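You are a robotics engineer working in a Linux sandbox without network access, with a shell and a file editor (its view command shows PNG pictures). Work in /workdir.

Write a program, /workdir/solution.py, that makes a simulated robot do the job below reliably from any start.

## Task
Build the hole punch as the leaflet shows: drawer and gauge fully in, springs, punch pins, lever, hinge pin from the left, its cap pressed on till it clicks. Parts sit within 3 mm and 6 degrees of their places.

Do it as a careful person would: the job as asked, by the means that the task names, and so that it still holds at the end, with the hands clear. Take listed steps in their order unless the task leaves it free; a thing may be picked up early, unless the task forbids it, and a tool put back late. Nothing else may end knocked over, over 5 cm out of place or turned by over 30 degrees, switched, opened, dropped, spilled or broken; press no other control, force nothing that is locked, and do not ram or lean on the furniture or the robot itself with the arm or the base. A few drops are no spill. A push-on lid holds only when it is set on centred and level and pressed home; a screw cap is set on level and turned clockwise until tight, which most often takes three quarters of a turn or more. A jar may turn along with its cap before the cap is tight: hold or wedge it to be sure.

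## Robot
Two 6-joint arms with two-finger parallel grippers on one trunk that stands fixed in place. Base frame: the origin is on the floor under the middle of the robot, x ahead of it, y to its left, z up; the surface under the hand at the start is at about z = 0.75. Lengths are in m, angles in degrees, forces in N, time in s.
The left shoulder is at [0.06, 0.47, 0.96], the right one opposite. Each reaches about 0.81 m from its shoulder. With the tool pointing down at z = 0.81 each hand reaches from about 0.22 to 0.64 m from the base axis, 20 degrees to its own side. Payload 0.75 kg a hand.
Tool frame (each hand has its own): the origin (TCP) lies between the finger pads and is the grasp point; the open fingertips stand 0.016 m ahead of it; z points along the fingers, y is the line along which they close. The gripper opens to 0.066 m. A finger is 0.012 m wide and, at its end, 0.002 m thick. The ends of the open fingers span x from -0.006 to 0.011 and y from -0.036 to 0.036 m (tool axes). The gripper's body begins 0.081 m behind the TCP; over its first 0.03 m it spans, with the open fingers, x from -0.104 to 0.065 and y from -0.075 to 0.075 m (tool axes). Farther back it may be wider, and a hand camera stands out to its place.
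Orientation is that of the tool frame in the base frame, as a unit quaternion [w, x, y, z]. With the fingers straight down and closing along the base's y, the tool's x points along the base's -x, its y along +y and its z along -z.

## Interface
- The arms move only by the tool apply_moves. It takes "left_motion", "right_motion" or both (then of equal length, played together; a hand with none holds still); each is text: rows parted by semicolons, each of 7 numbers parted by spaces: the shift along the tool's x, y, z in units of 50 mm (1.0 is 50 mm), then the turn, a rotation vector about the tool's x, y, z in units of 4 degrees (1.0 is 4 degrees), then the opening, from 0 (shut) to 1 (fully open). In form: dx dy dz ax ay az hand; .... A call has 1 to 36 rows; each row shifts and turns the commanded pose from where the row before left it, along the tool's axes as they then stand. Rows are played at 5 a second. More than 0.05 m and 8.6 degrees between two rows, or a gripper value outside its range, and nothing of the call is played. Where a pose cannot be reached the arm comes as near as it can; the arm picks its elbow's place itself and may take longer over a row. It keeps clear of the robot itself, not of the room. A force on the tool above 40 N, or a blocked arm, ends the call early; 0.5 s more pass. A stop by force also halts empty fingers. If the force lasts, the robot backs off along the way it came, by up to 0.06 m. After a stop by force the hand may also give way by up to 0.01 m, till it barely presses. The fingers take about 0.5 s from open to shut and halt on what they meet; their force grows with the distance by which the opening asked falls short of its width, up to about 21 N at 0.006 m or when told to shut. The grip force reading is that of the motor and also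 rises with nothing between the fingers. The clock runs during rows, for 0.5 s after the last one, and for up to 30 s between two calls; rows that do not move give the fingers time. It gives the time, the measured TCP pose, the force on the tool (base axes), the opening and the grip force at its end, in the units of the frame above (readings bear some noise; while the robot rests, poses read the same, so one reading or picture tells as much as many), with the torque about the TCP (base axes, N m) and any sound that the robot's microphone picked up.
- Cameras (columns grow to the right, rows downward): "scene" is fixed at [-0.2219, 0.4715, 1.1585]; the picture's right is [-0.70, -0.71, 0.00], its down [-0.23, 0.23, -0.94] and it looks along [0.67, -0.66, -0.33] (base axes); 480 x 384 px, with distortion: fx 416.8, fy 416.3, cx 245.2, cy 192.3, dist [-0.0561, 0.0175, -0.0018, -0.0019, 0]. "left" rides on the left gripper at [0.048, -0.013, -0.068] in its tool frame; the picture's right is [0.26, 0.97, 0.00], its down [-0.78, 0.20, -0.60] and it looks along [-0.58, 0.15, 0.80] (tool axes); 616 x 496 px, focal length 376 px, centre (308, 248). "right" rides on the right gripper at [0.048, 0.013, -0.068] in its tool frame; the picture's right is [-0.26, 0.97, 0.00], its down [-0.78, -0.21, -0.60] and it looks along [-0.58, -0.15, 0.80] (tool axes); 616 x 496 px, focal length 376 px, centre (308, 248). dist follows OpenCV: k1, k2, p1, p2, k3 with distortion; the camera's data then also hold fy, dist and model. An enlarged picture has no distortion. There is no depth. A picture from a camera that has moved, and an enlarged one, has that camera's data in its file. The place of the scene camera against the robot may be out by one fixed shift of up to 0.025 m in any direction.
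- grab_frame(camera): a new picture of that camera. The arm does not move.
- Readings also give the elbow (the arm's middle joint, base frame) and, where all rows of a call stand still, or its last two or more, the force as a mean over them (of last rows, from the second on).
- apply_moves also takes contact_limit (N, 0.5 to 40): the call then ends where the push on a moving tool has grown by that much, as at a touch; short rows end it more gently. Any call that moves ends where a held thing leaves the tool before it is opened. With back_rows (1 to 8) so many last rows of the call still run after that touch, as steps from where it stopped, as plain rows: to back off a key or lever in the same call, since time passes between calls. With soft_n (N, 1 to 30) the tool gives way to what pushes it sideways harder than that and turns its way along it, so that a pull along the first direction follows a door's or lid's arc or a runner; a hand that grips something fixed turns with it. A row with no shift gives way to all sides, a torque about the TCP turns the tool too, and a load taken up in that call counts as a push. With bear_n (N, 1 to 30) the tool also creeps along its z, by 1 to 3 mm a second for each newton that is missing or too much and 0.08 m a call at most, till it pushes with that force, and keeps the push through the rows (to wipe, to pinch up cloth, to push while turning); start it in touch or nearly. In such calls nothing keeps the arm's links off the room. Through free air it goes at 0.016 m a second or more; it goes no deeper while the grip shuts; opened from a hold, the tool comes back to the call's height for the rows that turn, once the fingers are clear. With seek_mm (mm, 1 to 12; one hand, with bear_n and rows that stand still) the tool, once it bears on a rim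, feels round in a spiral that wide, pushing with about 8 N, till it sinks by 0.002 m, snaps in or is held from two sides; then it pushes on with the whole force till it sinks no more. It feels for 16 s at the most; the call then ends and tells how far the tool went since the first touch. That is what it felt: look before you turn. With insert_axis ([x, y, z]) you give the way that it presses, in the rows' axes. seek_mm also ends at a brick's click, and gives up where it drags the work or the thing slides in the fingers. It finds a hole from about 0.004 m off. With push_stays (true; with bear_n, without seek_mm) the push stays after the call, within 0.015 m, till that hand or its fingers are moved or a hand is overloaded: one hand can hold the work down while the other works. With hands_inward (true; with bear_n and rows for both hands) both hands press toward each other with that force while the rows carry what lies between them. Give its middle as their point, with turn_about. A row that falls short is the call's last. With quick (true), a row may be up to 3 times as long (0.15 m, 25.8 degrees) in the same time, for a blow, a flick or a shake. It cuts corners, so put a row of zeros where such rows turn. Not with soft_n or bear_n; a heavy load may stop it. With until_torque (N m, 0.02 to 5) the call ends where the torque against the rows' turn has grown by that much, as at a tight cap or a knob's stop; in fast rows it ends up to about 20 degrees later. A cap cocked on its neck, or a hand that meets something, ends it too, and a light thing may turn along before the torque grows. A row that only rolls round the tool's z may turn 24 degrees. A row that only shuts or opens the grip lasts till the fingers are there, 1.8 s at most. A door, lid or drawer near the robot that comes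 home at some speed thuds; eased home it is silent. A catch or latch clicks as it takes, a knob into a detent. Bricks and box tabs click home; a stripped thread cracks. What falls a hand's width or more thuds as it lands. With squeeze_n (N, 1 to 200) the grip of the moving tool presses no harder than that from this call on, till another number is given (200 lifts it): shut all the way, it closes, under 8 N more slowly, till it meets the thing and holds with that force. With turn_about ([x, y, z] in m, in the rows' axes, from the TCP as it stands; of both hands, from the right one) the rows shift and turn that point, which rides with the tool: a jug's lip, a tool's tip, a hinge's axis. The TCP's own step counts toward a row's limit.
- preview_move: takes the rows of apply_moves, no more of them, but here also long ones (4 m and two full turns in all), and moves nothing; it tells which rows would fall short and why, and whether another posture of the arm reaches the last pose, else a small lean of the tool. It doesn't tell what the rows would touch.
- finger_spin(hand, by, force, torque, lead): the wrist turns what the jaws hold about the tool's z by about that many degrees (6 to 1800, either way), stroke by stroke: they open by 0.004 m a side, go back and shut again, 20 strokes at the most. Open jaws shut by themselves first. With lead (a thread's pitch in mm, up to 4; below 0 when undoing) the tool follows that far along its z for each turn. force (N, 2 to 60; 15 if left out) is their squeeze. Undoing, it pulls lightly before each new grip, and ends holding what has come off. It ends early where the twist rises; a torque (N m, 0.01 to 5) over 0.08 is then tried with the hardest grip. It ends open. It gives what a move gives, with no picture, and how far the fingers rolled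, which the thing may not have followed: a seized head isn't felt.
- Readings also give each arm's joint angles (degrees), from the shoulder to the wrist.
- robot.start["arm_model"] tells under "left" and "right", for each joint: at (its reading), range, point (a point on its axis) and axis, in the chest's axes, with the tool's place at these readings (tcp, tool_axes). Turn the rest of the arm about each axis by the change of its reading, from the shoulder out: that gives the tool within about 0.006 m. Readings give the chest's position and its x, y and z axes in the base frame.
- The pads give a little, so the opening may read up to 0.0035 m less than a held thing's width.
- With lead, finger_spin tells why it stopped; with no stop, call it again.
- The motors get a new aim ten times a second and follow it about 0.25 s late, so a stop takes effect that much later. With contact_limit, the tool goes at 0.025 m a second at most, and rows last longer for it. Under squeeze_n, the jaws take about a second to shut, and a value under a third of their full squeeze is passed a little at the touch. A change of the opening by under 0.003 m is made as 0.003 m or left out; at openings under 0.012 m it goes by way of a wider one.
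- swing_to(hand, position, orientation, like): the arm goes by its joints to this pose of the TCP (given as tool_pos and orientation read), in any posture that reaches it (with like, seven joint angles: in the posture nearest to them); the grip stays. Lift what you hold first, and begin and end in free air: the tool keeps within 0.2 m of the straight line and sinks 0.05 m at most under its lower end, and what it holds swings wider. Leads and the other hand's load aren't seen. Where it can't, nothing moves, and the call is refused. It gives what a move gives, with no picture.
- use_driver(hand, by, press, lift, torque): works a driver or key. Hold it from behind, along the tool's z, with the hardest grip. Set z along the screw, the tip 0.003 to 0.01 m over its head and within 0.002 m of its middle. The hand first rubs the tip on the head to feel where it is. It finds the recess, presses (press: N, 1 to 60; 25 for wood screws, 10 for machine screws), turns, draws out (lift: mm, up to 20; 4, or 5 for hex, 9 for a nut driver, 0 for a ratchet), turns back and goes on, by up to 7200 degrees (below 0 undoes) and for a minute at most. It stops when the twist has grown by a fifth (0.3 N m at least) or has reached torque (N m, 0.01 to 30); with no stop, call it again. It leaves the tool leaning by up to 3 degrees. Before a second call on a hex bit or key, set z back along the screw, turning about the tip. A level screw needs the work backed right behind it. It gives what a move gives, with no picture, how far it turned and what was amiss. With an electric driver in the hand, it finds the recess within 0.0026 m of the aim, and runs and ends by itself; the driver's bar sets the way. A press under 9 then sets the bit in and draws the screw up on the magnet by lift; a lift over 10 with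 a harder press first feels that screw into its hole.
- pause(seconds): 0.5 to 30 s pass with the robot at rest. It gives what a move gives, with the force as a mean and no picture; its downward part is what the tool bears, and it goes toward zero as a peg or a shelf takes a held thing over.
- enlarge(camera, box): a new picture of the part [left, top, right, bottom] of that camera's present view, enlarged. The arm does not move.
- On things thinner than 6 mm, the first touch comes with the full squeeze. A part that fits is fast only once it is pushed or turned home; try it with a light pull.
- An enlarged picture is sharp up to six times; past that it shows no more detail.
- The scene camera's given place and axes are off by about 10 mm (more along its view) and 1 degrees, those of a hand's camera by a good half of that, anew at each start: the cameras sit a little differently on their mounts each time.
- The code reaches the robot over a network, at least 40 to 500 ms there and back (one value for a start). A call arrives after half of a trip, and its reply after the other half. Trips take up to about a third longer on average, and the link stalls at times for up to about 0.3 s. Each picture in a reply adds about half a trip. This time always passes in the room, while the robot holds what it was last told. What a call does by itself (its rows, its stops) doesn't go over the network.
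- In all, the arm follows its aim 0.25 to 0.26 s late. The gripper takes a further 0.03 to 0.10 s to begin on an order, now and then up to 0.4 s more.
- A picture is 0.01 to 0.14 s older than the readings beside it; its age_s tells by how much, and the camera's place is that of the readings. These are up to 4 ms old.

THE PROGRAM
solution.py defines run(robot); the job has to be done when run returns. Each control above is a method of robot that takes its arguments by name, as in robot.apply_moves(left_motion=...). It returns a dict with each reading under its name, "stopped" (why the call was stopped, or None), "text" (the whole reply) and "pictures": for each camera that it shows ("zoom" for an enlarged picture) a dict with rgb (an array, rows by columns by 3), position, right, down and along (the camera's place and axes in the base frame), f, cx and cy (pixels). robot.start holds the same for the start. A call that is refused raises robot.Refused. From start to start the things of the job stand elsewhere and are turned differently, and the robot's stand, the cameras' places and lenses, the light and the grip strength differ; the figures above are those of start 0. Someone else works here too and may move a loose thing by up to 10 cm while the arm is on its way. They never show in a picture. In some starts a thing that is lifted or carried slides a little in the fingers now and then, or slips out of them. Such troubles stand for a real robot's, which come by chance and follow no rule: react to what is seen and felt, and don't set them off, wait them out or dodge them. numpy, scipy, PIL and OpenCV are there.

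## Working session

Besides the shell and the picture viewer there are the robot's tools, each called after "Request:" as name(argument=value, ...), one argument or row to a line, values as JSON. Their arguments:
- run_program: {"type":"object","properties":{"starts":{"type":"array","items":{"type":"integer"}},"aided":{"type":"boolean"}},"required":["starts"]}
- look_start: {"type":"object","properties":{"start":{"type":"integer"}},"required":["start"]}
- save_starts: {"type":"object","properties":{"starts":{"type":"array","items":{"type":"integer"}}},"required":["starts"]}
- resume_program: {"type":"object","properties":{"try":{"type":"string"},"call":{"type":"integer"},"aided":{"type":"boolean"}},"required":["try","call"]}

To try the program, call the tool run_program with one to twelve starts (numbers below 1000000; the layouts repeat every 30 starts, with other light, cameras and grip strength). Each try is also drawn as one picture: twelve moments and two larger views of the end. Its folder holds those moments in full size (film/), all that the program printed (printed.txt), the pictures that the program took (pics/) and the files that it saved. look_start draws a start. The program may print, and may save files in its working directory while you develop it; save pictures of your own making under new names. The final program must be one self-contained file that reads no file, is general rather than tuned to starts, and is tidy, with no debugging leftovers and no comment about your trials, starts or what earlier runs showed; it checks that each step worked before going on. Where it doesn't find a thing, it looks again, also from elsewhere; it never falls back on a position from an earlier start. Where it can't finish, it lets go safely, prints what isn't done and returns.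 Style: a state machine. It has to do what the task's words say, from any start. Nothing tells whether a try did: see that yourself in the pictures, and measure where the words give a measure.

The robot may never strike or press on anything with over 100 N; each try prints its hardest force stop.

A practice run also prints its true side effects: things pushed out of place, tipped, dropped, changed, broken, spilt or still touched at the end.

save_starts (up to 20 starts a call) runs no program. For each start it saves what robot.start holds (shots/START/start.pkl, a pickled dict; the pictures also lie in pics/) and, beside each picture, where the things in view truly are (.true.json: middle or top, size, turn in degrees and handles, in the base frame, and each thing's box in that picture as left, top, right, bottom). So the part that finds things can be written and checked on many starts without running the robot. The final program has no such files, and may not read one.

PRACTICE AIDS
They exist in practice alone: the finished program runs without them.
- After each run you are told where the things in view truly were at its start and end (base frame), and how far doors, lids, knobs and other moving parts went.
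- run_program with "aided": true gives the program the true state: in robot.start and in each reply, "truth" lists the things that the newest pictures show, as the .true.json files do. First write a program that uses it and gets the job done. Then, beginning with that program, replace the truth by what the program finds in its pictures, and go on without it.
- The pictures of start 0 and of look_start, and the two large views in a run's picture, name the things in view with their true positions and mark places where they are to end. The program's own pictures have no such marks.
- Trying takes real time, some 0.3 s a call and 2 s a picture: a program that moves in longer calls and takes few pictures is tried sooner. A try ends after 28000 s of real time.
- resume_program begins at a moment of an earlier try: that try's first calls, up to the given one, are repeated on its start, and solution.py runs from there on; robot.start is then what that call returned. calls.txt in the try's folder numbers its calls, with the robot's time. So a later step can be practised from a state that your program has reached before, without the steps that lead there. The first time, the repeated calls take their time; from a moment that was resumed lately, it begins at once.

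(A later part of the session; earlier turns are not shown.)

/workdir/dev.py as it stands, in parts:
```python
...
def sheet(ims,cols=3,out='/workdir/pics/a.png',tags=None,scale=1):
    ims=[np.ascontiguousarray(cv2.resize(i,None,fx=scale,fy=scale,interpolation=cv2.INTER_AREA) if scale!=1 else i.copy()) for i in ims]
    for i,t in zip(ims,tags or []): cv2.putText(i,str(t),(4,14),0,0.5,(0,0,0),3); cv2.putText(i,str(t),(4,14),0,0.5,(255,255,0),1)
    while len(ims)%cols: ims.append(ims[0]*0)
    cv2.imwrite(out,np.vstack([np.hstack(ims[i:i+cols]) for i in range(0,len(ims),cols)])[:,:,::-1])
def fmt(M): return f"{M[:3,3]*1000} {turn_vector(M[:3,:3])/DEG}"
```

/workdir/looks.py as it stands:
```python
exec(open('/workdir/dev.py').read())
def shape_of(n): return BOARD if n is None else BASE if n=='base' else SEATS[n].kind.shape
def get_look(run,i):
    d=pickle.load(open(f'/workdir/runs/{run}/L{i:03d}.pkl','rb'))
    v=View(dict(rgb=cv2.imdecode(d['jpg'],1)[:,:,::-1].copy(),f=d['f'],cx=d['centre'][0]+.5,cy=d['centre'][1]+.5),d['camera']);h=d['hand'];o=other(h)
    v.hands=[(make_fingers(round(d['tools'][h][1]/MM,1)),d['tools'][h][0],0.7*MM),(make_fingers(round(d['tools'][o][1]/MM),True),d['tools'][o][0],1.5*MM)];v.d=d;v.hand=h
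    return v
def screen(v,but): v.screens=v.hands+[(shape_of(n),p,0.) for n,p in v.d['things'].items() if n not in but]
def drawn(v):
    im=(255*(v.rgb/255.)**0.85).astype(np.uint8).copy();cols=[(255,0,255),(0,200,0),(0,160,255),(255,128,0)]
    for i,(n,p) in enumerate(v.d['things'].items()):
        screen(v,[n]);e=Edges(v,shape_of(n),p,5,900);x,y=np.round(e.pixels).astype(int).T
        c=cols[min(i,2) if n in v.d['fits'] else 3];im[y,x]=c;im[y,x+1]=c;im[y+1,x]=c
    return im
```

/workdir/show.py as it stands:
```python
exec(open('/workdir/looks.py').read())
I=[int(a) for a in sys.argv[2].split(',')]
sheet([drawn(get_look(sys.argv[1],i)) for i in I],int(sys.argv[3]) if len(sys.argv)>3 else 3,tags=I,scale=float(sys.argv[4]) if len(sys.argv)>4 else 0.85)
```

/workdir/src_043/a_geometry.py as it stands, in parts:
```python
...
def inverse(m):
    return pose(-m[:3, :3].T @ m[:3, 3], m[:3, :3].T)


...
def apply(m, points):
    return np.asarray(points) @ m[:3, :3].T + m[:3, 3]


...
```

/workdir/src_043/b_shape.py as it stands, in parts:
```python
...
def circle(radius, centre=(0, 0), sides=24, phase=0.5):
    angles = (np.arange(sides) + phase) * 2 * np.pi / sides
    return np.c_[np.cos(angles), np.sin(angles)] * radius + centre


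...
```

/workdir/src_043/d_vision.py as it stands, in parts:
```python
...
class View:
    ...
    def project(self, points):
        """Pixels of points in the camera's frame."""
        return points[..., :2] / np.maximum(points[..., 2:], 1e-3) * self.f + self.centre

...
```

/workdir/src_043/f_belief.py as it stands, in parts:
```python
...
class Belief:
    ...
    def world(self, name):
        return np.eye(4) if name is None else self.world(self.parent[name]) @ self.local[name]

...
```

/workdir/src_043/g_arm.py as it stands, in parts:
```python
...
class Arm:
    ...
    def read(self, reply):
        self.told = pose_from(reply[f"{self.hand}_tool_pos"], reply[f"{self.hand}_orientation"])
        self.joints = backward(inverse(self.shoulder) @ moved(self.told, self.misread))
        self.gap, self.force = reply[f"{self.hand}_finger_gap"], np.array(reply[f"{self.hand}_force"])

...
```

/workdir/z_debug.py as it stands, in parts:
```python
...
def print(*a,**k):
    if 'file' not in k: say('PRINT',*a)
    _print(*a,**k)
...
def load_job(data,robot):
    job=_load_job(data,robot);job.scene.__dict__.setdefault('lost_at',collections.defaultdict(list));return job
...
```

View /workdir/pics/b.png

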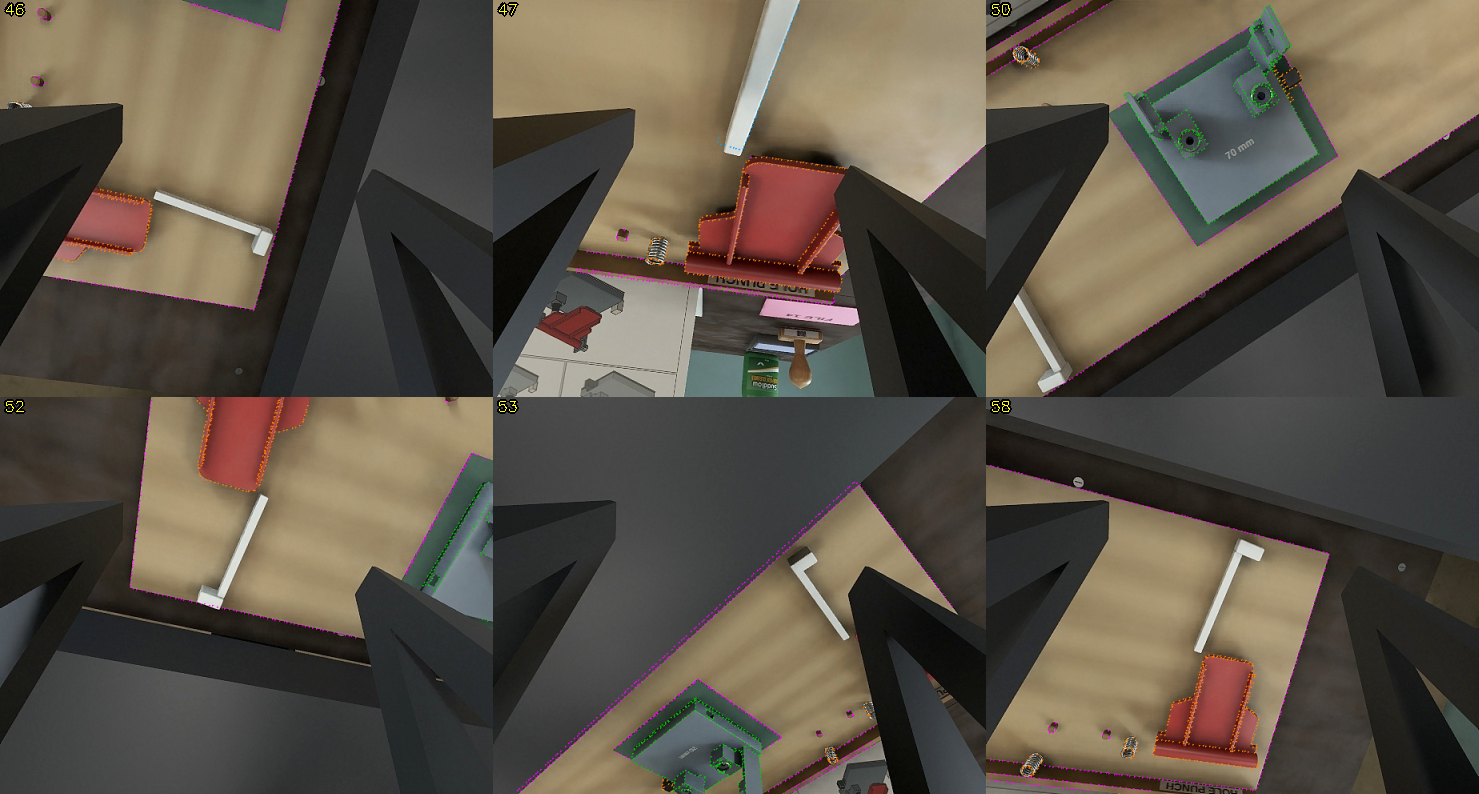

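```bash
cd /workdir && sed -n '28,100p' runs/043_start2021/out.txt | cut -c1-170 | grep -v "====" ; sed -n '420,493p' runs/043_start2021/out.txt | cut -c1-190 | grep -v " L[0-9]* .*z[2-5]"
```

```text
[46] L12 right z1.0 board:0.77/214(1.0,0.5d) drawer:0.08/200!(0.0,0.0d)
[47] L13 right z1.0 board:0.78/219(0.1,0.1d) drawer:0.09/211!(0.0,0.0d)
[47] PRINT Trouble in pick: the drawer is not where it was
[50] L14 left z1.0 board:0.98/375(0.4,0.2d) base:0.79/409(0.1,0.1d)
[53] L15 right z1.0 board:0.81/332(0.9,0.1d)
[55] L16 right z1.0 board:0.87/305(0.4,0.2d)
[57] L17 right z1.0 board:0.76/490(0.4,0.1d)
[57] find drawer False merit 0.4991403775902564 cpu 127
[59] L18 left z1.0 board:0.97/295(0.4,0.2d) base:0.78/128(0.3,0.1d)
[61] L19 left z1.0 board:0.95/431(0.4,0.0d)
[63] L20 left z1.0 board:0.96/378(0.4,0.1d) base:0.79/228(0.1,0.0d)
[65] L21 left z1.0 board:0.99/276(0.4,0.0d) base:0.91/111(0.1,0.0d)
[65] find drawer False merit None cpu 226
[67] L22 right z1.0 board:0.82/490(0.7,0.1d) base:0.70/216(0.1,0.1d)
[69] L23 right z1.0 board:0.83/478(0.2,0.0d) base:0.49/34(0.1,0.0d)
[71] L24 right z1.0 board:0.90/470(0.4,0.2d) base:0.59/282(0.1,0.1d)
[71] find drawer [164.48 -16.73   0.41] [ -7.03  12.48 -86.41] merit 0.5162281516295082 cpu 320
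[71] stopover drawer None
[71] PRINT Trouble in relay: there is no way to take the drawer
[75] L25 left z1.0 board:0.98/381(0.3,0.1d) base:0.80/413(0.1,0.1d)
[78] L26 left z1.0 board:0.95/490(0.7,0.1d) base:0.75/490(0.2,0.1d)
[81] L27 right z1.0 board:0.88/490(0.4,0.2d) base:0.70/364(0.2,0.1d)
[81] find drawer False merit 0.18165290421793392 cpu 338
[83] L28 left z1.0 board:0.97/291(0.4,0.1d) base:0.77/132(0.3,0.0d)
[85] L29 left z1.0 board:0.94/312(0.7,0.2d) base:0.94/15!(0.0,0.0d)
[87] L30 left z1.0 board:0.95/471(0.2,0.1d) base:0.83/20(0.0,0.0d)
[89] L31 left z1.0 board:0.95/244(0.7,0.0d) base:0.79/311(0.3,0.1d)
[89] find drawer [166.84 231.57  -2.95] [ -7.91  11.13 -88.89] merit 0.8141277179547655 cpu 346
[89] stopover drawer None
[89] PRINT Trouble in relay: there is no way to take the drawer
[93] L32 left z1.0 board:0.99/380(0.2,0.1d) base:0.80/421(0.2,0.0d)
[96] L33 left z1.0 board:0.95/429(0.4,0.1d) base:0.83/171(0.3,0.1d)
[98] L34 left z1.0 board:0.89/490(0.6,0.1d) base:0.80/302(0.3,0.1d)
[98] find drawer False merit 0.20825444155062225 cpu 364
[100] L35 left z1.0 board:0.97/291(0.5,0.1d) base:0.78/132(0.2,0.0d)
[102] L36 left z1.0 board:0.97/152(0.4,0.1d) base:0.82/115(0.2,0.0d)
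[104] L37 left z1.0 board:0.99/128(0.5,0.1d)
[104] find drawer False merit 0.21092426562018138 cpu 450
[106] L38 right z1.0 board:0.88/461(0.3,0.2d) base:0.70/157(0.2,0.0d)
[108] L39 right z1.0 board:0.82/490(0.5,0.1d) base:0.68/49(2.4,0.3d)
[110] L40 right z1.0 board:0.86/490(0.3,0.1d) base:0.55/295(1.5,1.4d)
[112] L41 right z1.0 board:0.87/285(0.6,0.1d)
[112] find drawer False merit 0.4158581114686938 cpu 559
[114] L42 left z1.0 board:0.92/467(0.8,0.0d) base:0.79/490(1.4,1.1d)
[117] L43 right z1.0 board:0.89/490(0.7,0.2d) base:0.72/334(0.9,0.4d)
[117] find drawer [   5.94 -474.6    -8.81] [ -2.41  -1.57 137.08] merit 0.7605680149761153 cpu 586
[120] L44 right z1.0 board:0.76/170(0.4,0.1d) base:0.63/34(1.1,0.1d) drawer:0.83/196(4.0,5.1d)
[121] L45 right z1.0 board:0.75/172(0.2,0.0d) base:0.62/34(0.3,0.0d) drawer:0.84/198(0.4,0.8d)
[121] prefers drawer False
[123] L46 right z1.0 board:0.85/152(0.1,0.0d) base:0.64/19(0.1,0.0d) drawer:0.76/252(1.2,0.6d)
[132] L47 right z1.0 board:0.82/122(0.2,0.0d) drawer:0.78/290(1.4,2.2d)
[132] picked drawer right 20 gap 29.9 slip [ 0.12 -1.73 -2.93  1.88 -0.82  1.1 ]
[134] L48 right z1.0 board:0.89/426(0.7,0.1d) base:0.69/244(0.5,0.2d)
[135] watch left True [-207.61  -24.82  162.96]
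[136] L49 left z1.0 board:0.88/422(0.5,0.2d) base:0.79/490(0.4,0.2d)
[442] ==== S47 insert lever ('left', 20) cpu 666 t 1108.9
[444] L206 left z1.0 board:0.94/177(0.3,0.0d)
[445] watch right True [ 133.02 -206.6   158.44]
[446] L207 right z1.0 board:0.88/288(0.8,0.1d) base:0.69/388(0.2,0.1d)
[448] L208 right z1.0 board:0.87/275(0.1,0.0d) base:0.66/376(0.1,0.0d) lever:0.75/215(2.7,2.6d)
[450] L210 left z1.0 board:0.90/97(0.4,0.1d) base:0.78/37(0.4,0.1d) lever:0.76/478(0.3,0.1d)
[451] L211 left z1.0 board:0.92/96(0.0,0.0d) base:0.84/37(0.1,0.0d) lever:0.78/490(0.1,0.1d)
[451]    F l look short 27.7 aside [ 0.8 -1.6] rot [-0.  -1.9 -0.4] F [-3.6 11.1 -3.4] base [ 0.11 -0.31] 0.5
[452]    F l peck 21.8 short 19.9 aside [-0.6  1.1] rot [ 0.3 -0.1 -0. ] F [ 1.1 -4.6  3.3]
[453]    F l peck 21.8 short 19.6 aside [ 0.4 -2.4] rot [-0.4  0.1 -0.2] F [-5.4 12.7 -0.6]
[454]    F l peck 21.8 short 20.1 aside [1.2 0.9] rot [ 0.  -0.1 -0.1] F [ 1.1 -2.3  3.4]
[455]    F l peck 21.8 short 22.1 aside [1. 2.] rot [ 0.1 -0.1 -0.5] F [ 1.6 -3.1  4.1]
[456] STOPPED stopped in row 4 (left hand): the held thing left the tool; the commanded pose is now the measured one
[456] TEXT stopped in row 4 (left hand): the held thing left the tool; the commanded pose is now the measured one
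[457] PRINT Trouble in insert: the robot stopped: stopped in row 4 (left hand): the held thing left the tool; the commanded pose is now the measured one
[457] ==== S48 recover lever ('left', 20) cpu 668 t 1136.7
[462] L212 left z1.0 board:0.94/490(0.3,0.1d) base:0.94/107(0.6,0.4d)
[463] ==== S49 choose lever ('left', 20) cpu 668 t 1161.9
[463] ==== S50 check lever ('left', 20) cpu 668 t 1161.9
[464] watch right True [ -66.38 -122.6   199.75]
[465] L213 right z1.0 board:0.87/356(0.3,0.1d) base:0.71/300(0.1,0.1d) lever:0.24/458!(0.0,0.0d)
[466] L214 right z1.7 board:0.91/317(0.0,0.1d) base:0.74/490(0.1,0.0d) lever:0.20/490!(0.0,0.0d)
[468] watch left True [-66.71 126.82 200.06]
[469] L215 left z1.0 board:0.92/354(0.3,0.1d) base:0.80/285(0.0,0.1d) lever:0.27/431!(0.0,0.0d)
[470] L216 left z1.7 board:0.94/367(0.1,0.0d) base:0.80/490(0.1,0.0d) lever:0.25/490!(0.0,0.0d)
[470] examine lever False [16.4   0.59  0.48]
[471] L217 left z1.0 board:0.92/397(0.0,0.0d) base:0.79/295(0.0,0.0d) lever:0.23/372!(0.0,0.0d)
[472] L218 left z1.8 board:0.94/459(0.0,0.0d) base:0.81/490(0.0,0.0d) lever:0.18/490!(0.0,0.0d)
[473] watch left True [-144.64   30.3   153.33]
[474] L219 left z1.0 board:0.92/254(0.2,0.0d) base:0.84/242(0.1,0.0d) lever:0.39/341!(0.0,0.0d)
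[475] L220 left z1.8 board:0.97/166(0.0,0.0d) base:0.84/443(0.0,0.0d) lever:0.33/490!(0.0,0.0d)
[477] watch right True [ -70.06 -117.18  187.72]
[478] L221 right z1.0 board:0.84/378(0.5,0.0d) base:0.71/356(0.1,0.0d) lever:0.24/408!(0.0,0.0d)
[479] L222 right z1.7 board:0.90/386(0.0,0.0d) base:0.74/490(0.1,0.0d) lever:0.21/490!(0.0,0.0d)
[479] examine lever False [0. 0. 0.]
[479] PRINT Trouble in check: the lever is not on the base
[479] ==== S51 recover lever ('left', 20) cpu 677 t 1193.0
[482] L223 left z1.0 board:0.93/483(0.4,0.1d) base:0.79/384(0.1,0.0d)
[483] ==== S52 choose lever ('left', 20) cpu 677 t 1211.2
[483] ==== S53 locate lever ('left', 20) cpu 677 t 1211.2
[485] L224 left z1.0 board:0.93/490(0.5,0.1d) base:0.77/469(0.1,0.0d)
[487] L225 left z1.0 board:0.92/490(0.6,0.0d) base:0.80/279(0.1,0.0d)
[490] L226 right z1.0 board:0.79/490(0.5,0.0d) base:0.73/279(0.2,0.0d)
[490] find lever False merit 0.4172926649313916 cpu 698
[492] L227 left z1.0 board:0.89/462(0.3,0.0d)
[494] L228 left z1.0 board:0.90/308(0.9,0.1d)
[496] L229 left z1.0 board:0.86/465(0.1,0.1d) base:0.81/12!(0.0,0.0d)
[496] find lever False merit None cpu 730
[498] L230 right z1.0 board:0.82/444(0.5,0.1d)
[500] L231 right z1.0 board:0.90/269(0.4,0.1d)
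[502] L232 right z1.0 board:0.89/380(0.4,0.1d) base:0.70/75(0.1,0.0d)
[504] L233 right z1.0 board:0.79/490(0.4,0.0d) base:0.68/45(2.7,0.3d)
[504] find lever [-85.13   4.2   12.41] [-0.14 -2.08 12.  ] merit 1.9364681357446796 cpu 766
[504] ==== S54 choose lever ('left', 20) cpu 766 t 1312.0
[504] ==== S55 pick lever ('right', 12) cpu 766 t 1312.0
[507] L234 right z1.0 board:0.94/153(0.5,0.0d) lever:0.77/397(0.4,1.2d)
[508] L235 right z1.4 board:0.93/123(0.1,0.0d) lever:0.75/490(0.0,0.2d)
[510] L236 right z1.3 board:0.89/110(0.2,0.0d) lever:0.76/490(0.1,0.1d)
[516] L237 right z1.1 board:0.86/146(0.1,0.0d) lever:0.81/490(13.3,30.1d)
[516] picked lever right 12 gap 49.4 slip [ -3.3    0.36   9.79  -0.4  -29.92   0.26]
[516] ==== S56 insert lever ('right', 12) cpu 768 t 1365.8
[517] PRINT Trouble in insert: there is no free way for the right hand
[517] ==== S57 recover lever ('right', 12) cpu 768 t 1371.2
[518] STOPPED stopped in row 7 (right hand): the held thing left the tool; the commanded pose is now the measured one
[518] TEXT stopped in row 7 (right hand): the held thing left the tool; the commanded pose is now the measured one
[523] L238 left z1.0 board:0.92/478(0.5,0.1d) base:0.78/381(2.6,0.3d)
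[524] ==== S58 choose lever ('right', 12) cpu 769 t 1395.8
[524] ==== S59 insert lever ('right', 12) cpu 769 t 1395.8
[524] PRINT Trouble in insert: there is no free way for the right hand
[524] ==== S60 recover lever ('right', 12) cpu 769 t 1395.8
[526] L239 left z1.0 board:0.92/482(0.3,0.1d) base:0.79/384(0.1,0.0d)
[527] DEV STOP
[527] PRINT Not done: lever, hinge pin, cap
```

```bash
cd /workdir && python3 show.py 043_start2021 15,17,43,225,236,237,238,239,44 3 0.8; cp pics/a.png pics/b.png
```

```text
(no output)
```

View /workdir/pics/b.png

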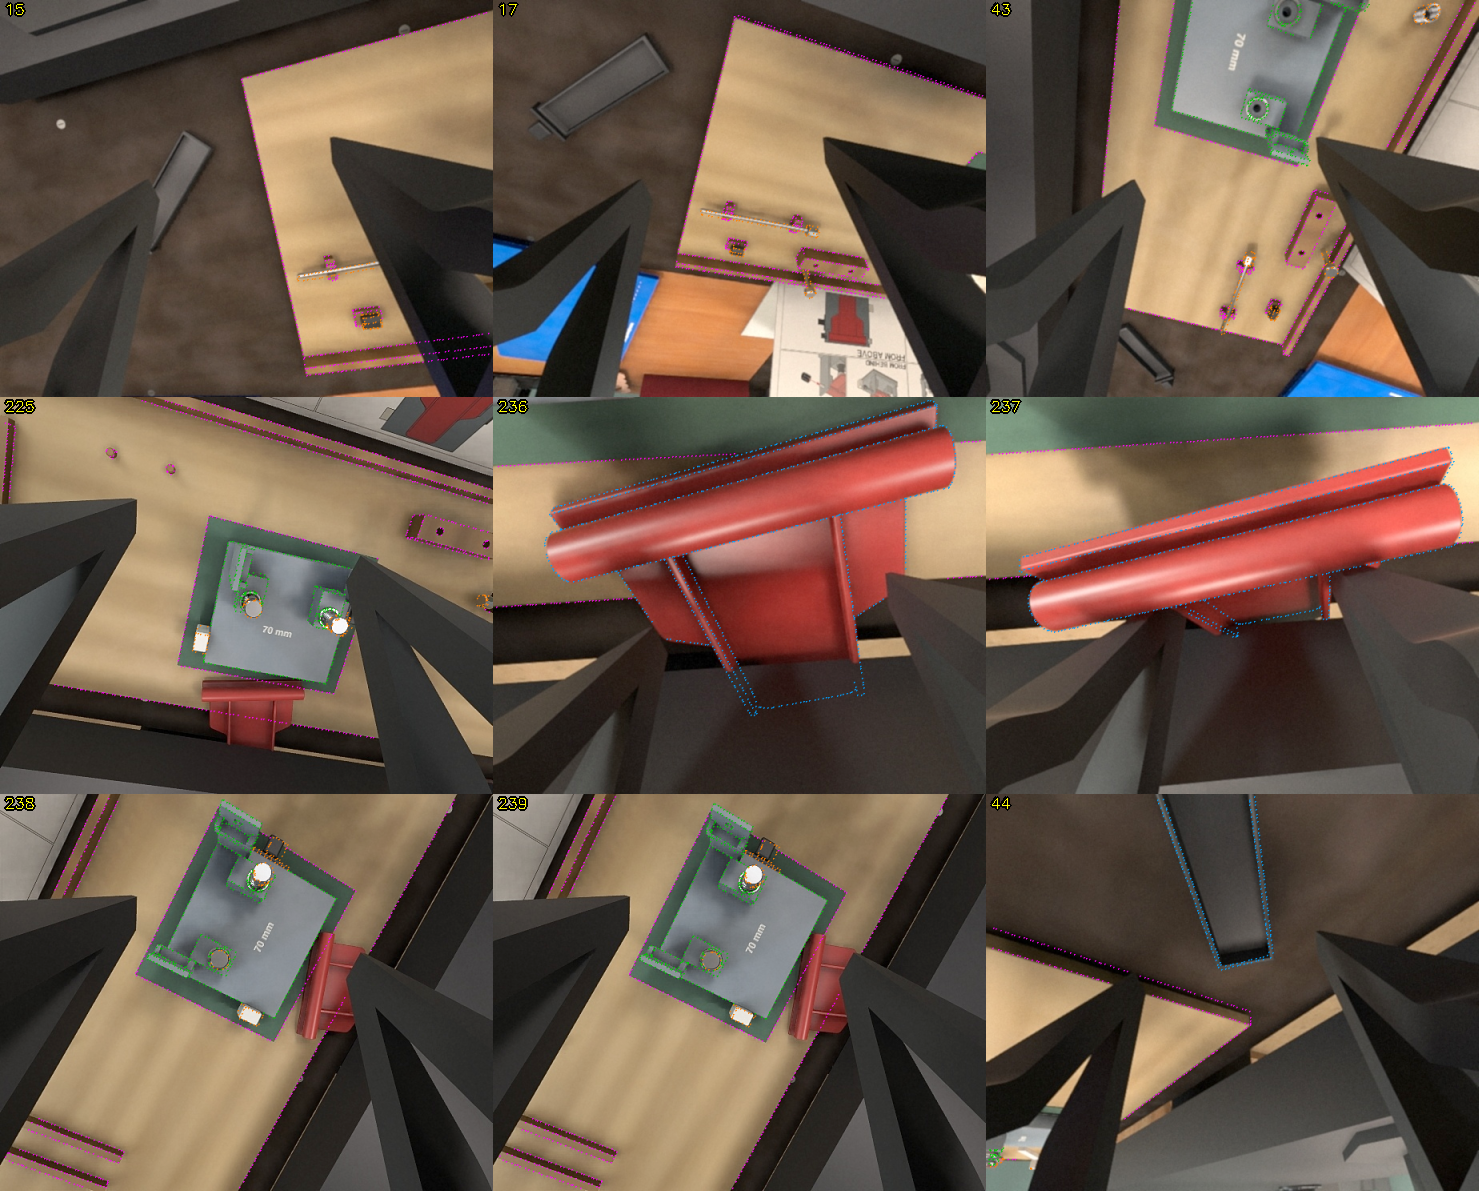

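```bash
cd /workdir && for d in runs/03[5-9]_* runs/04*; do f=$d/out.txt; [ -f $f ] || continue; if grep -q "left the tool\|left the fingers\|did not come along" $f; then echo "== $d: $(grep -c 'PRINT Trouble' $f) troubles; $(grep 'PRINT' $f | tail -1 | cut -c1-70)"; awk '/====/{st=$4" "$5" "$6} /STOPPED.*left the tool/{print "   drop in", st; w=2} /find /{if(w>0 && $0 !~ /False/){print "      ", $0; w=0}}' $f | cut -c1-130; fi; done
```

```text
== runs/036_start0: 2 troubles; [554] PRINT The hole punch is built.
   drop in pick gauge ('left',
       [128] find gauge [-74.16 305.93  -0.18] [  0.11   0.35 -95.17] cpu 81
   drop in pick gauge ('left',
       [152] find gauge [-73.68 300.54   0.08] [  1.09  -1.16 -95.56] cpu 87
== runs/036_start5: 4 troubles; [292] PRINT Not done: left spring, right spring, left pin, right pin, 
   drop in insert drawer ('right',
       [70] find drawer [ -65.1  -276.12    1.19] [-0.12  1.87 46.3 ] cpu 77
== runs/037_start35: 4 troubles; [258] PRINT Not done: left spring, right spring, left pin, right pin, 
   drop in pick drawer ('right',
       [69] find drawer [ -69.32 -278.17    1.51] [-0.9   1.91 39.69] merit 1.0899056196212769 cpu 132
   drop in pick drawer ('right',
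       [93] find drawer [ -68.42 -275.58    1.59] [-0.8   1.94 40.07] merit 1.0413984060287476 cpu 139
== runs/038_start38: 1 troubles; [562] PRINT The hole punch is built.
   drop in relay lever None
       [342] find lever [  9.82 160.82  10.03] [ -1.2    0.8  -66.66] merit 1.3933593034744263 cpu 178
== runs/038_start52: 1 troubles; [608] PRINT The hole punch is built.
   drop in insert gauge ('left',
       [139] find gauge [-48.44 285.31  -0.47] [ -0.02  -0.02 -88.83] merit 1.4758331775665283 cpu 133
== runs/039_start50: 2 troubles; [641] PRINT The hole punch is built.
   drop in pick lever ('right',
       [387] find lever [-40.72 127.36  10.63] [   0.23    0.3  -120.16] merit 1.1726669456645074 cpu 112
== runs/040_start59: 7 troubles; [551] PRINT Not done: lever, hinge pin, cap
   drop in insert lever ('left',
== runs/042_start604: 1 troubles; [609] PRINT The hole punch is built.
   drop in pick gauge ('left',
       [119] find gauge [-80.07 302.53  -0.34] [  0.05   0.47 -89.36] merit 1.2300646186950224 cpu 74
== runs/042_start847: 2 troubles; [606] PRINT The hole punch is built.
   drop in pick lever ('left',
       [358] find lever [ 99.54 274.67  18.3 ] [-0.06 -0.01 -1.12] merit 1.0517273484820322 cpu 75
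   drop in pick lever ('left',
       [380] find lever [ 97.86 275.69  18.18] [ 0.01 -0.06 -1.53] merit 0.9697789539214285 cpu 77
== runs/043_start2015: 7 troubles; [210] PRINT Not done: gauge, left spring, right spring, left pin, righ
   drop in insert gauge ('left',
       [125] find gauge [-99.71 257.76   0.22] [ 0.03  1.03 -7.84] merit 0.6126400271055054 cpu 44
== runs/043_start2021: 7 troubles; [527] PRINT Not done: lever, hinge pin, cap
   drop in insert lever ('left',
       [504] find lever [-85.13   4.2   12.41] [-0.14 -2.08 12.  ] merit 1.9364681357446796 cpu 766
   drop in recover lever ('right',
== runs/043_start2032: 1 troubles; [639] PRINT The hole punch is built.
   drop in pick lever ('right',
       [407] find lever [-28.02 123.01  10.32] [ -0.86   0.27 -89.28] merit 1.2466099307256495 cpu 149
```

```bash
cd /workdir && cat res.sh; cat h6.py; sed -n 1,30p h1.py; grep -n "PRINT\|====" runs/043_start2034/out.txt | tail -14 | cut -c1-150; grep -n "PRINT" runs/043_start2023/out.txt runs/043_start2013/out.txt runs/043_start2036/out.txt runs/043_start2032/out.txt| cut -c1-150
```

```text
#!/bin/bash
# res.sh RUN K [extra files]: build a solution that resumes from state K of RUN
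cd /workdir; r=$1; k=$2; shift 2; ./mk.sh z_debug.py "$@"
python3 - <<P
import base64,zlib
open('solution.py','a').write("\nRESUME=%r\n"%base64.b64encode(zlib.compress(open('runs/$r/S$k.pkl','rb').read())))
P
grep "==== S$k" runs/$r/out.txt
exec(open('/workdir/h1.py').read().split("if __name__=='__main__':\n    names")[0])
run,k,n=sys.argv[1],int(sys.argv[2]),sys.argv[3];J=job_of(run,k);S=J.scene;kind=SEATS[n].kind
L=[];on=False
for l in open(f'runs/{run}/out.txt'):
    if '====' in l: on=f'S{k:02d}' in l
    w=l.split()
    if on and w[1][0]=='L' and w[1][1:].isdigit(): L.append(int(w[1][1:]))
    if on and w[1]=='find': break
print(L);views=[get_look(run,i) for i in L];reg=around(S.lost_at[n][-1],0.13)
for j,found in enumerate(J.finder._candidates(kind,views,reg)):
    print(j,round(time.process_time()),[(round(float(f.score),2),round(float(f.support),2),(apply(f.pose,kind.centre)*1000).round().tolist(),round(angle_between(f.pose[:3,2],Z))) for f in sorted(found,key=lambda f:-f.score)[:3]])
if J.finder.find(n,kind,views,reg,0.2):
    P=J.belief.world(n);print(fmtp(P),P[:3,2])
    for Q in (P,P@pose([0,0,.018],turn(X*np.pi))):
        J.belief.local[n]=Q;print([(p.hand,p.lean,round(p.cost)) for p in J.planner.to_seat(n,Q)],[(p.hand,p.lean,round(p.cost)) for p in J.planner.plans(n,kind,Q,[Q],False)])
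    for v in views: v.d['things'][n]=P;v.d['fits'].append(n)
sheet([drawn(v) for v in views],3,scale=0.75)
# offline survey search on saved looks
_s=open('/workdir/p4.py').read();exec(_s[:_s.rindex("if __name__")]);exec(open('/workdir/looks.py').read().split('\n',1)[1])
def truth(k):
    T={}
    for f in glob.glob(f'/workdir/shots/{k%30}/pics/*.true.json'):
        for t in json.load(open(f))['things']:
            if not any(np.allclose(t['centre'],u['centre']) for u in T.setdefault(t['name'],[])): T[t['name']].append(t)
    c=np.r_[T['punch base'][0]['centre'][:2],0.762]
    return {n:[(np.array(t['centre'])-c,t.get('yaw')) for t in v] for n,v in T.items()}
TN={'drawer':'chip drawer','gauge':'paper gauge','spring':'return spring','pin':'punch pin','lever':'punch lever','hinge pin':'hinge pin','cap':'pin cap'}
def survey_views(run):
    V={'left':[],'right':[]}
    for l in open(f'/workdir/runs/{run}/out.txt'):
        if 'S02' in l: break
        w=l.split()
        if w[1][0]=='L' and w[1][1:].isdigit(): V[w[2]].append(int(w[1][1:]))
    return V
def redo(run,names=None):
    J=job_of(run,2);S=J.scene;T=truth(int(run.split('start')[1]));V=survey_views(run);out=[]
    old={n:J.belief.world(n) for n in S.shapes if n in SEATS}
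    for n in old:
        if names is None or n.split()[-1] in names and n!='hinge pin': del S.shapes[n]
    for h,(region,ns) in SURVEYS.items():
        views=[get_look(run,i) for i in V[h]]
        for n in ns:
            if n in S.shapes: continue
            t=time.time();ok=J.finder.find(n,SEATS[n].kind,views,region,0.3);s=f'{n[0]}{n.split()[-1][:3]} {J.finder.merit or 0:.2f}'
            if ok:
                P=J.belief.world(n);m=apply(P,SEATS[n].kind.shape.middle);c=T.get(TN.get(n) or TN[n.split()[-1]],[])
                e=min([np.linalg.norm(m-p)*1000 for p,y in c] or [-1]);tilt=np.degrees(np.arccos(min(1,abs(P[2,:3]).max())))
641:[605] ==== S54 recover cap ('right', 20) cpu 118 t 1116.3
643:[614] ==== S55 choose cap ('right', 20) cpu 119 t 1148.1
644:[614] ==== S56 check hinge pin ('right', 20) cpu 119 t 1148.1
653:[621] ==== S57 choose hinge pin ('right', 20) cpu 120 t 1161.3
654:[621] ==== S58 check cap ('right', 20) cpu 120 t 1161.3
662:[626] ==== S59 press cap ('right', 20) cpu 122 t 1167.4
716:[661] ==== S60 check cap ('right', 20) cpu 126 t 1226.0
726:[669] ==== S61 choose cap ('right', 20) cpu 127 t 1241.5
727:[669] ==== S62 check drawer ('right', 20) cpu 127 t 1241.5
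732:[671] ==== S63 choose drawer ('right', 20) cpu 128 t 1241.5
733:[671] ==== S64 check gauge ('right', 20) cpu 128 t 1241.5
741:[676] ==== S65 choose gauge ('right', 20) cpu 128 t 1247.4
742:[676] ==== S66 finish None ('right', 20) cpu 128 t 1247.4
743:[678] PRINT The hole punch is built.
runs/043_start2023/out.txt:399:[372] PRINT Trouble in insert: the right spring does not go in
runs/043_start2023/out.txt:786:[724] PRINT The hole punch is built.
runs/043_start2013/out.txt:315:[302] PRINT Trouble in check: the right spring sits wrongly
runs/043_start2013/out.txt:755:[709] PRINT The hole punch is built.
runs/043_start2036/out.txt:32:[47] PRINT Trouble in pick: the drawer is not where it was
runs/043_start2036/out.txt:654:[641] PRINT The hole punch is built.
runs/043_start2032/out.txt:377:[394] PRINT Trouble in pick: the robot stopped: stopped in row 6 (right hand): the held thing left the tool; the comman
runs/043_start2032/out.txt:640:[639] PRINT The hole punch is built.
```

```bash
cd /workdir && awk '/==== S4[0-9] press/{p=1} p' runs/043_start2034/out.txt | grep -v " L[0-9]* " | grep "====\|PRINT\|TEXT\|pushed\|force left\|P [lr] look\|examine" | cut -c1-150 | awk '/force left/{f=$NF; next} /P [lr] look/{n++; if(f!="" ) {print "F",f,$3,$5,$6,$7,$8,$9,$10, $(NF-12),$(NF-11)}; next} {print; f=""}' | head -90
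```

```text
[522] ==== S47 press cap ('right', 20) cpu 110 t 960.1
[529] pushed hinge pin left 72 -0.2 base [ 0.25 -0.7   0.53] [ 0.02  0.07 -0.11]
[535] pushed cap right 80 0.8 base [ 0.64 -0.84  0.53] [ 0.01  0.07 -0.3 ]
F 2 l short -0.1 aside [ 0.1 -0.4] base [
F 2 r short 0.5 aside [ 1.6 -0.9] base [
F 4 l short -0.2 aside [-0.2 0.3] rot base [
F 4 r short 0.8 aside [ 1.3 -0.8] -3.6] base
F 6 l short -0.4 aside [-0.7 0.6] rot 2.3] base
F 6 r short 0.5 aside [ 1.6 -0.5] base [
F 8 l short -0.5 aside [2. 1.5] rot 0.8] base
F 8 r short 0.5 aside [ 0.7 -0.2] base [
F 10 l short -0.6 aside [3.3 3.5] rot -1.2] base
F 10 r short 0.4 aside [ 0.9 -1. base [
F 12 l short -0.7 aside [3.5 3.8] rot 1.7] base
F 12 r short 0.1 aside [ 0.3 -1.3] -1.3] base
[556] PRINT Trouble in press: the cap has not clicked
[556] ==== S48 recover cap ('right', 20) cpu 113 t 1015.4
[565] ==== S49 choose cap ('right', 20) cpu 113 t 1047.0
[565] ==== S50 check hinge pin ('right', 20) cpu 113 t 1047.0
[572] examine hinge pin True [0.63 0.79 0.68]
[572] ==== S51 choose hinge pin ('right', 20) cpu 114 t 1060.2
[572] ==== S52 check cap ('right', 20) cpu 114 t 1060.2
[577] examine cap True [1.22 1.1  1.29]
[577] ==== S53 press cap ('right', 20) cpu 116 t 1065.5
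[583] pushed hinge pin left 72 -0.1 base [ 0.3  -0.79  0.56] [-0.02  0.1  -0.35]
[590] pushed cap right 80 0.7 base [ 0.67 -0.96  0.55] [-0.03  0.1  -0.54]
F 2 l short -0.2 aside [-0.5 2. ] 0.8] base
F 2 r short 1.1 aside [0.9 0.8] rot -4.5] base
F 4 l short -0.1 aside [0.2 2.1] rot -0.3] base
F 4 r short 0.6 aside [ 2.3 -0.5] base [
F 6 l short -0.3 aside [2. 3.] rot 4.6] base
F 6 r short 0.5 aside [ 0.9 -0.1] ] base
F 8 l short -0.4 aside [3.8 3.6] rot 4.3] base
F 8 r short 0.4 aside [ 1. -0.1] base [
[605] PRINT Trouble in press: the cap has not clicked
[605] ==== S54 recover cap ('right', 20) cpu 118 t 1116.3
[614] ==== S55 choose cap ('right', 20) cpu 119 t 1148.1
[614] ==== S56 check hinge pin ('right', 20) cpu 119 t 1148.1
[621] examine hinge pin True [0.68 0.79 0.6 ]
[621] ==== S57 choose hinge pin ('right', 20) cpu 120 t 1161.3
[621] ==== S58 check cap ('right', 20) cpu 120 t 1161.3
[626] examine cap True [1.09 1.09 1.48]
[626] ==== S59 press cap ('right', 20) cpu 122 t 1167.4
[633] pushed hinge pin left 72 -0.1 base [ 0.31 -0.9   0.6 ] [-0.04  0.12 -0.18]
[639] pushed cap right 80 0.5 base [ 0.7  -1.01  0.6 ] [-0.04  0.12 -0.4 ]
F 2 l short 0.2 aside [1. 1.1] rot 0.2] base
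F 2 r short 0.5 aside [ 2. -0.8] base [
F 4 l short 0.1 aside [1.3 1. ] -3.3] base
F 4 r short 0.2 aside [ 2.1 -0.6] [ 0.71
F 6 l short 0.0 aside [0.9 1.6] rot -1.8] base
F 6 r short 0.0 aside [ 2.5 -0.9] base [
F 8 l short -0.1 aside [1.4 1.9] rot 0.3] base
F 8 r short 0.0 aside [ 1.4 -1.3] [ 0.79
F 10 l short -0.4 aside [2.7 3.2] rot 3.1] base
F 10 r short 0.3 aside [ 0.7 -0.8] base [
F 12 l short -0.6 aside [2.7 3.2] rot 2.4] base
F 12 r short 0.1 aside [ 1.4 -1.8] -1.8] base
[658] TEXT heard: snap
[661] ==== S60 check cap ('right', 20) cpu 126 t 1226.0
[669] examine cap True [-0.25  0.73  0.86]
[669] ==== S61 choose cap ('right', 20) cpu 127 t 1241.5
[669] ==== S62 check drawer ('right', 20) cpu 127 t 1241.5
[671] examine drawer True [-0.65  1.32  4.16]
[671] ==== S63 choose drawer ('right', 20) cpu 128 t 1241.5
[671] ==== S64 check gauge ('right', 20) cpu 128 t 1241.5
[676] examine gauge True [0.69 1.01 3.38]
[676] ==== S65 choose gauge ('right', 20) cpu 128 t 1247.4
[676] ==== S66 finish None ('right', 20) cpu 128 t 1247.4
[678] PRINT The hole punch is built.
```

```bash
cd /workdir && cat > h10.py <<'E'
exec(open('/workdir/looks.py').read())
exec(open('/workdir/z_debug.py').read())
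def say(*a): pass
class R0:
    Refused=Exception
def job_of(run,k): return load_job(open(f'/workdir/runs/{run}/S{k:02d}.pkl','rb').read(),R0())
x,zl,zt=[float(a) for a in sys.argv[1:4]]
ims=[]
for run,k,i in (('043_start2021',55,225),('043_start2021',55,236),('043_start2021',55,44),('042_start1376',12,51),('043_start2021',55,234),('043_start2015',20,58)):
    J=job_of(run,k);st=J.belief.world('stand');d=get_look(run,i)
    im=(255*(d.rgb/255.)**0.6).astype(np.uint8).copy()
    for z,c in ((zl,(255,0,0)),(zt,(0,255,0))):
        pts=apply(st,np.c_[np.full(240,x),np.linspace(-.6,.6,240),np.full(240,z)])
        loc=apply(inverse(d.camera),pts);loc=loc[loc[:,2]>0.01]
        for p in d.project(loc):
            if abs(p).max()<2000: cv2.circle(im,tuple(int(v) for v in p),1,c,-1)
    ims.append(im);print(fmt(st))
sheet(ims,3,scale=0.85)
E
python3 h10.py 0.175 0.78 0.83
```

```text
[-323.31   49.35 -761.22] [-0.04 -0.01 -0.28]
[-323.31   49.35 -761.22] [-0.04 -0.01 -0.28]
[-323.31   49.35 -761.22] [-0.04 -0.01 -0.28]
[-328.75  149.55 -762.98] [-0.05 -0.06 -0.03]
[-323.31   49.35 -761.22] [-0.04 -0.01 -0.28]
[-329.4   149.88 -761.62] [ 0.05  0.12 -0.02]
```

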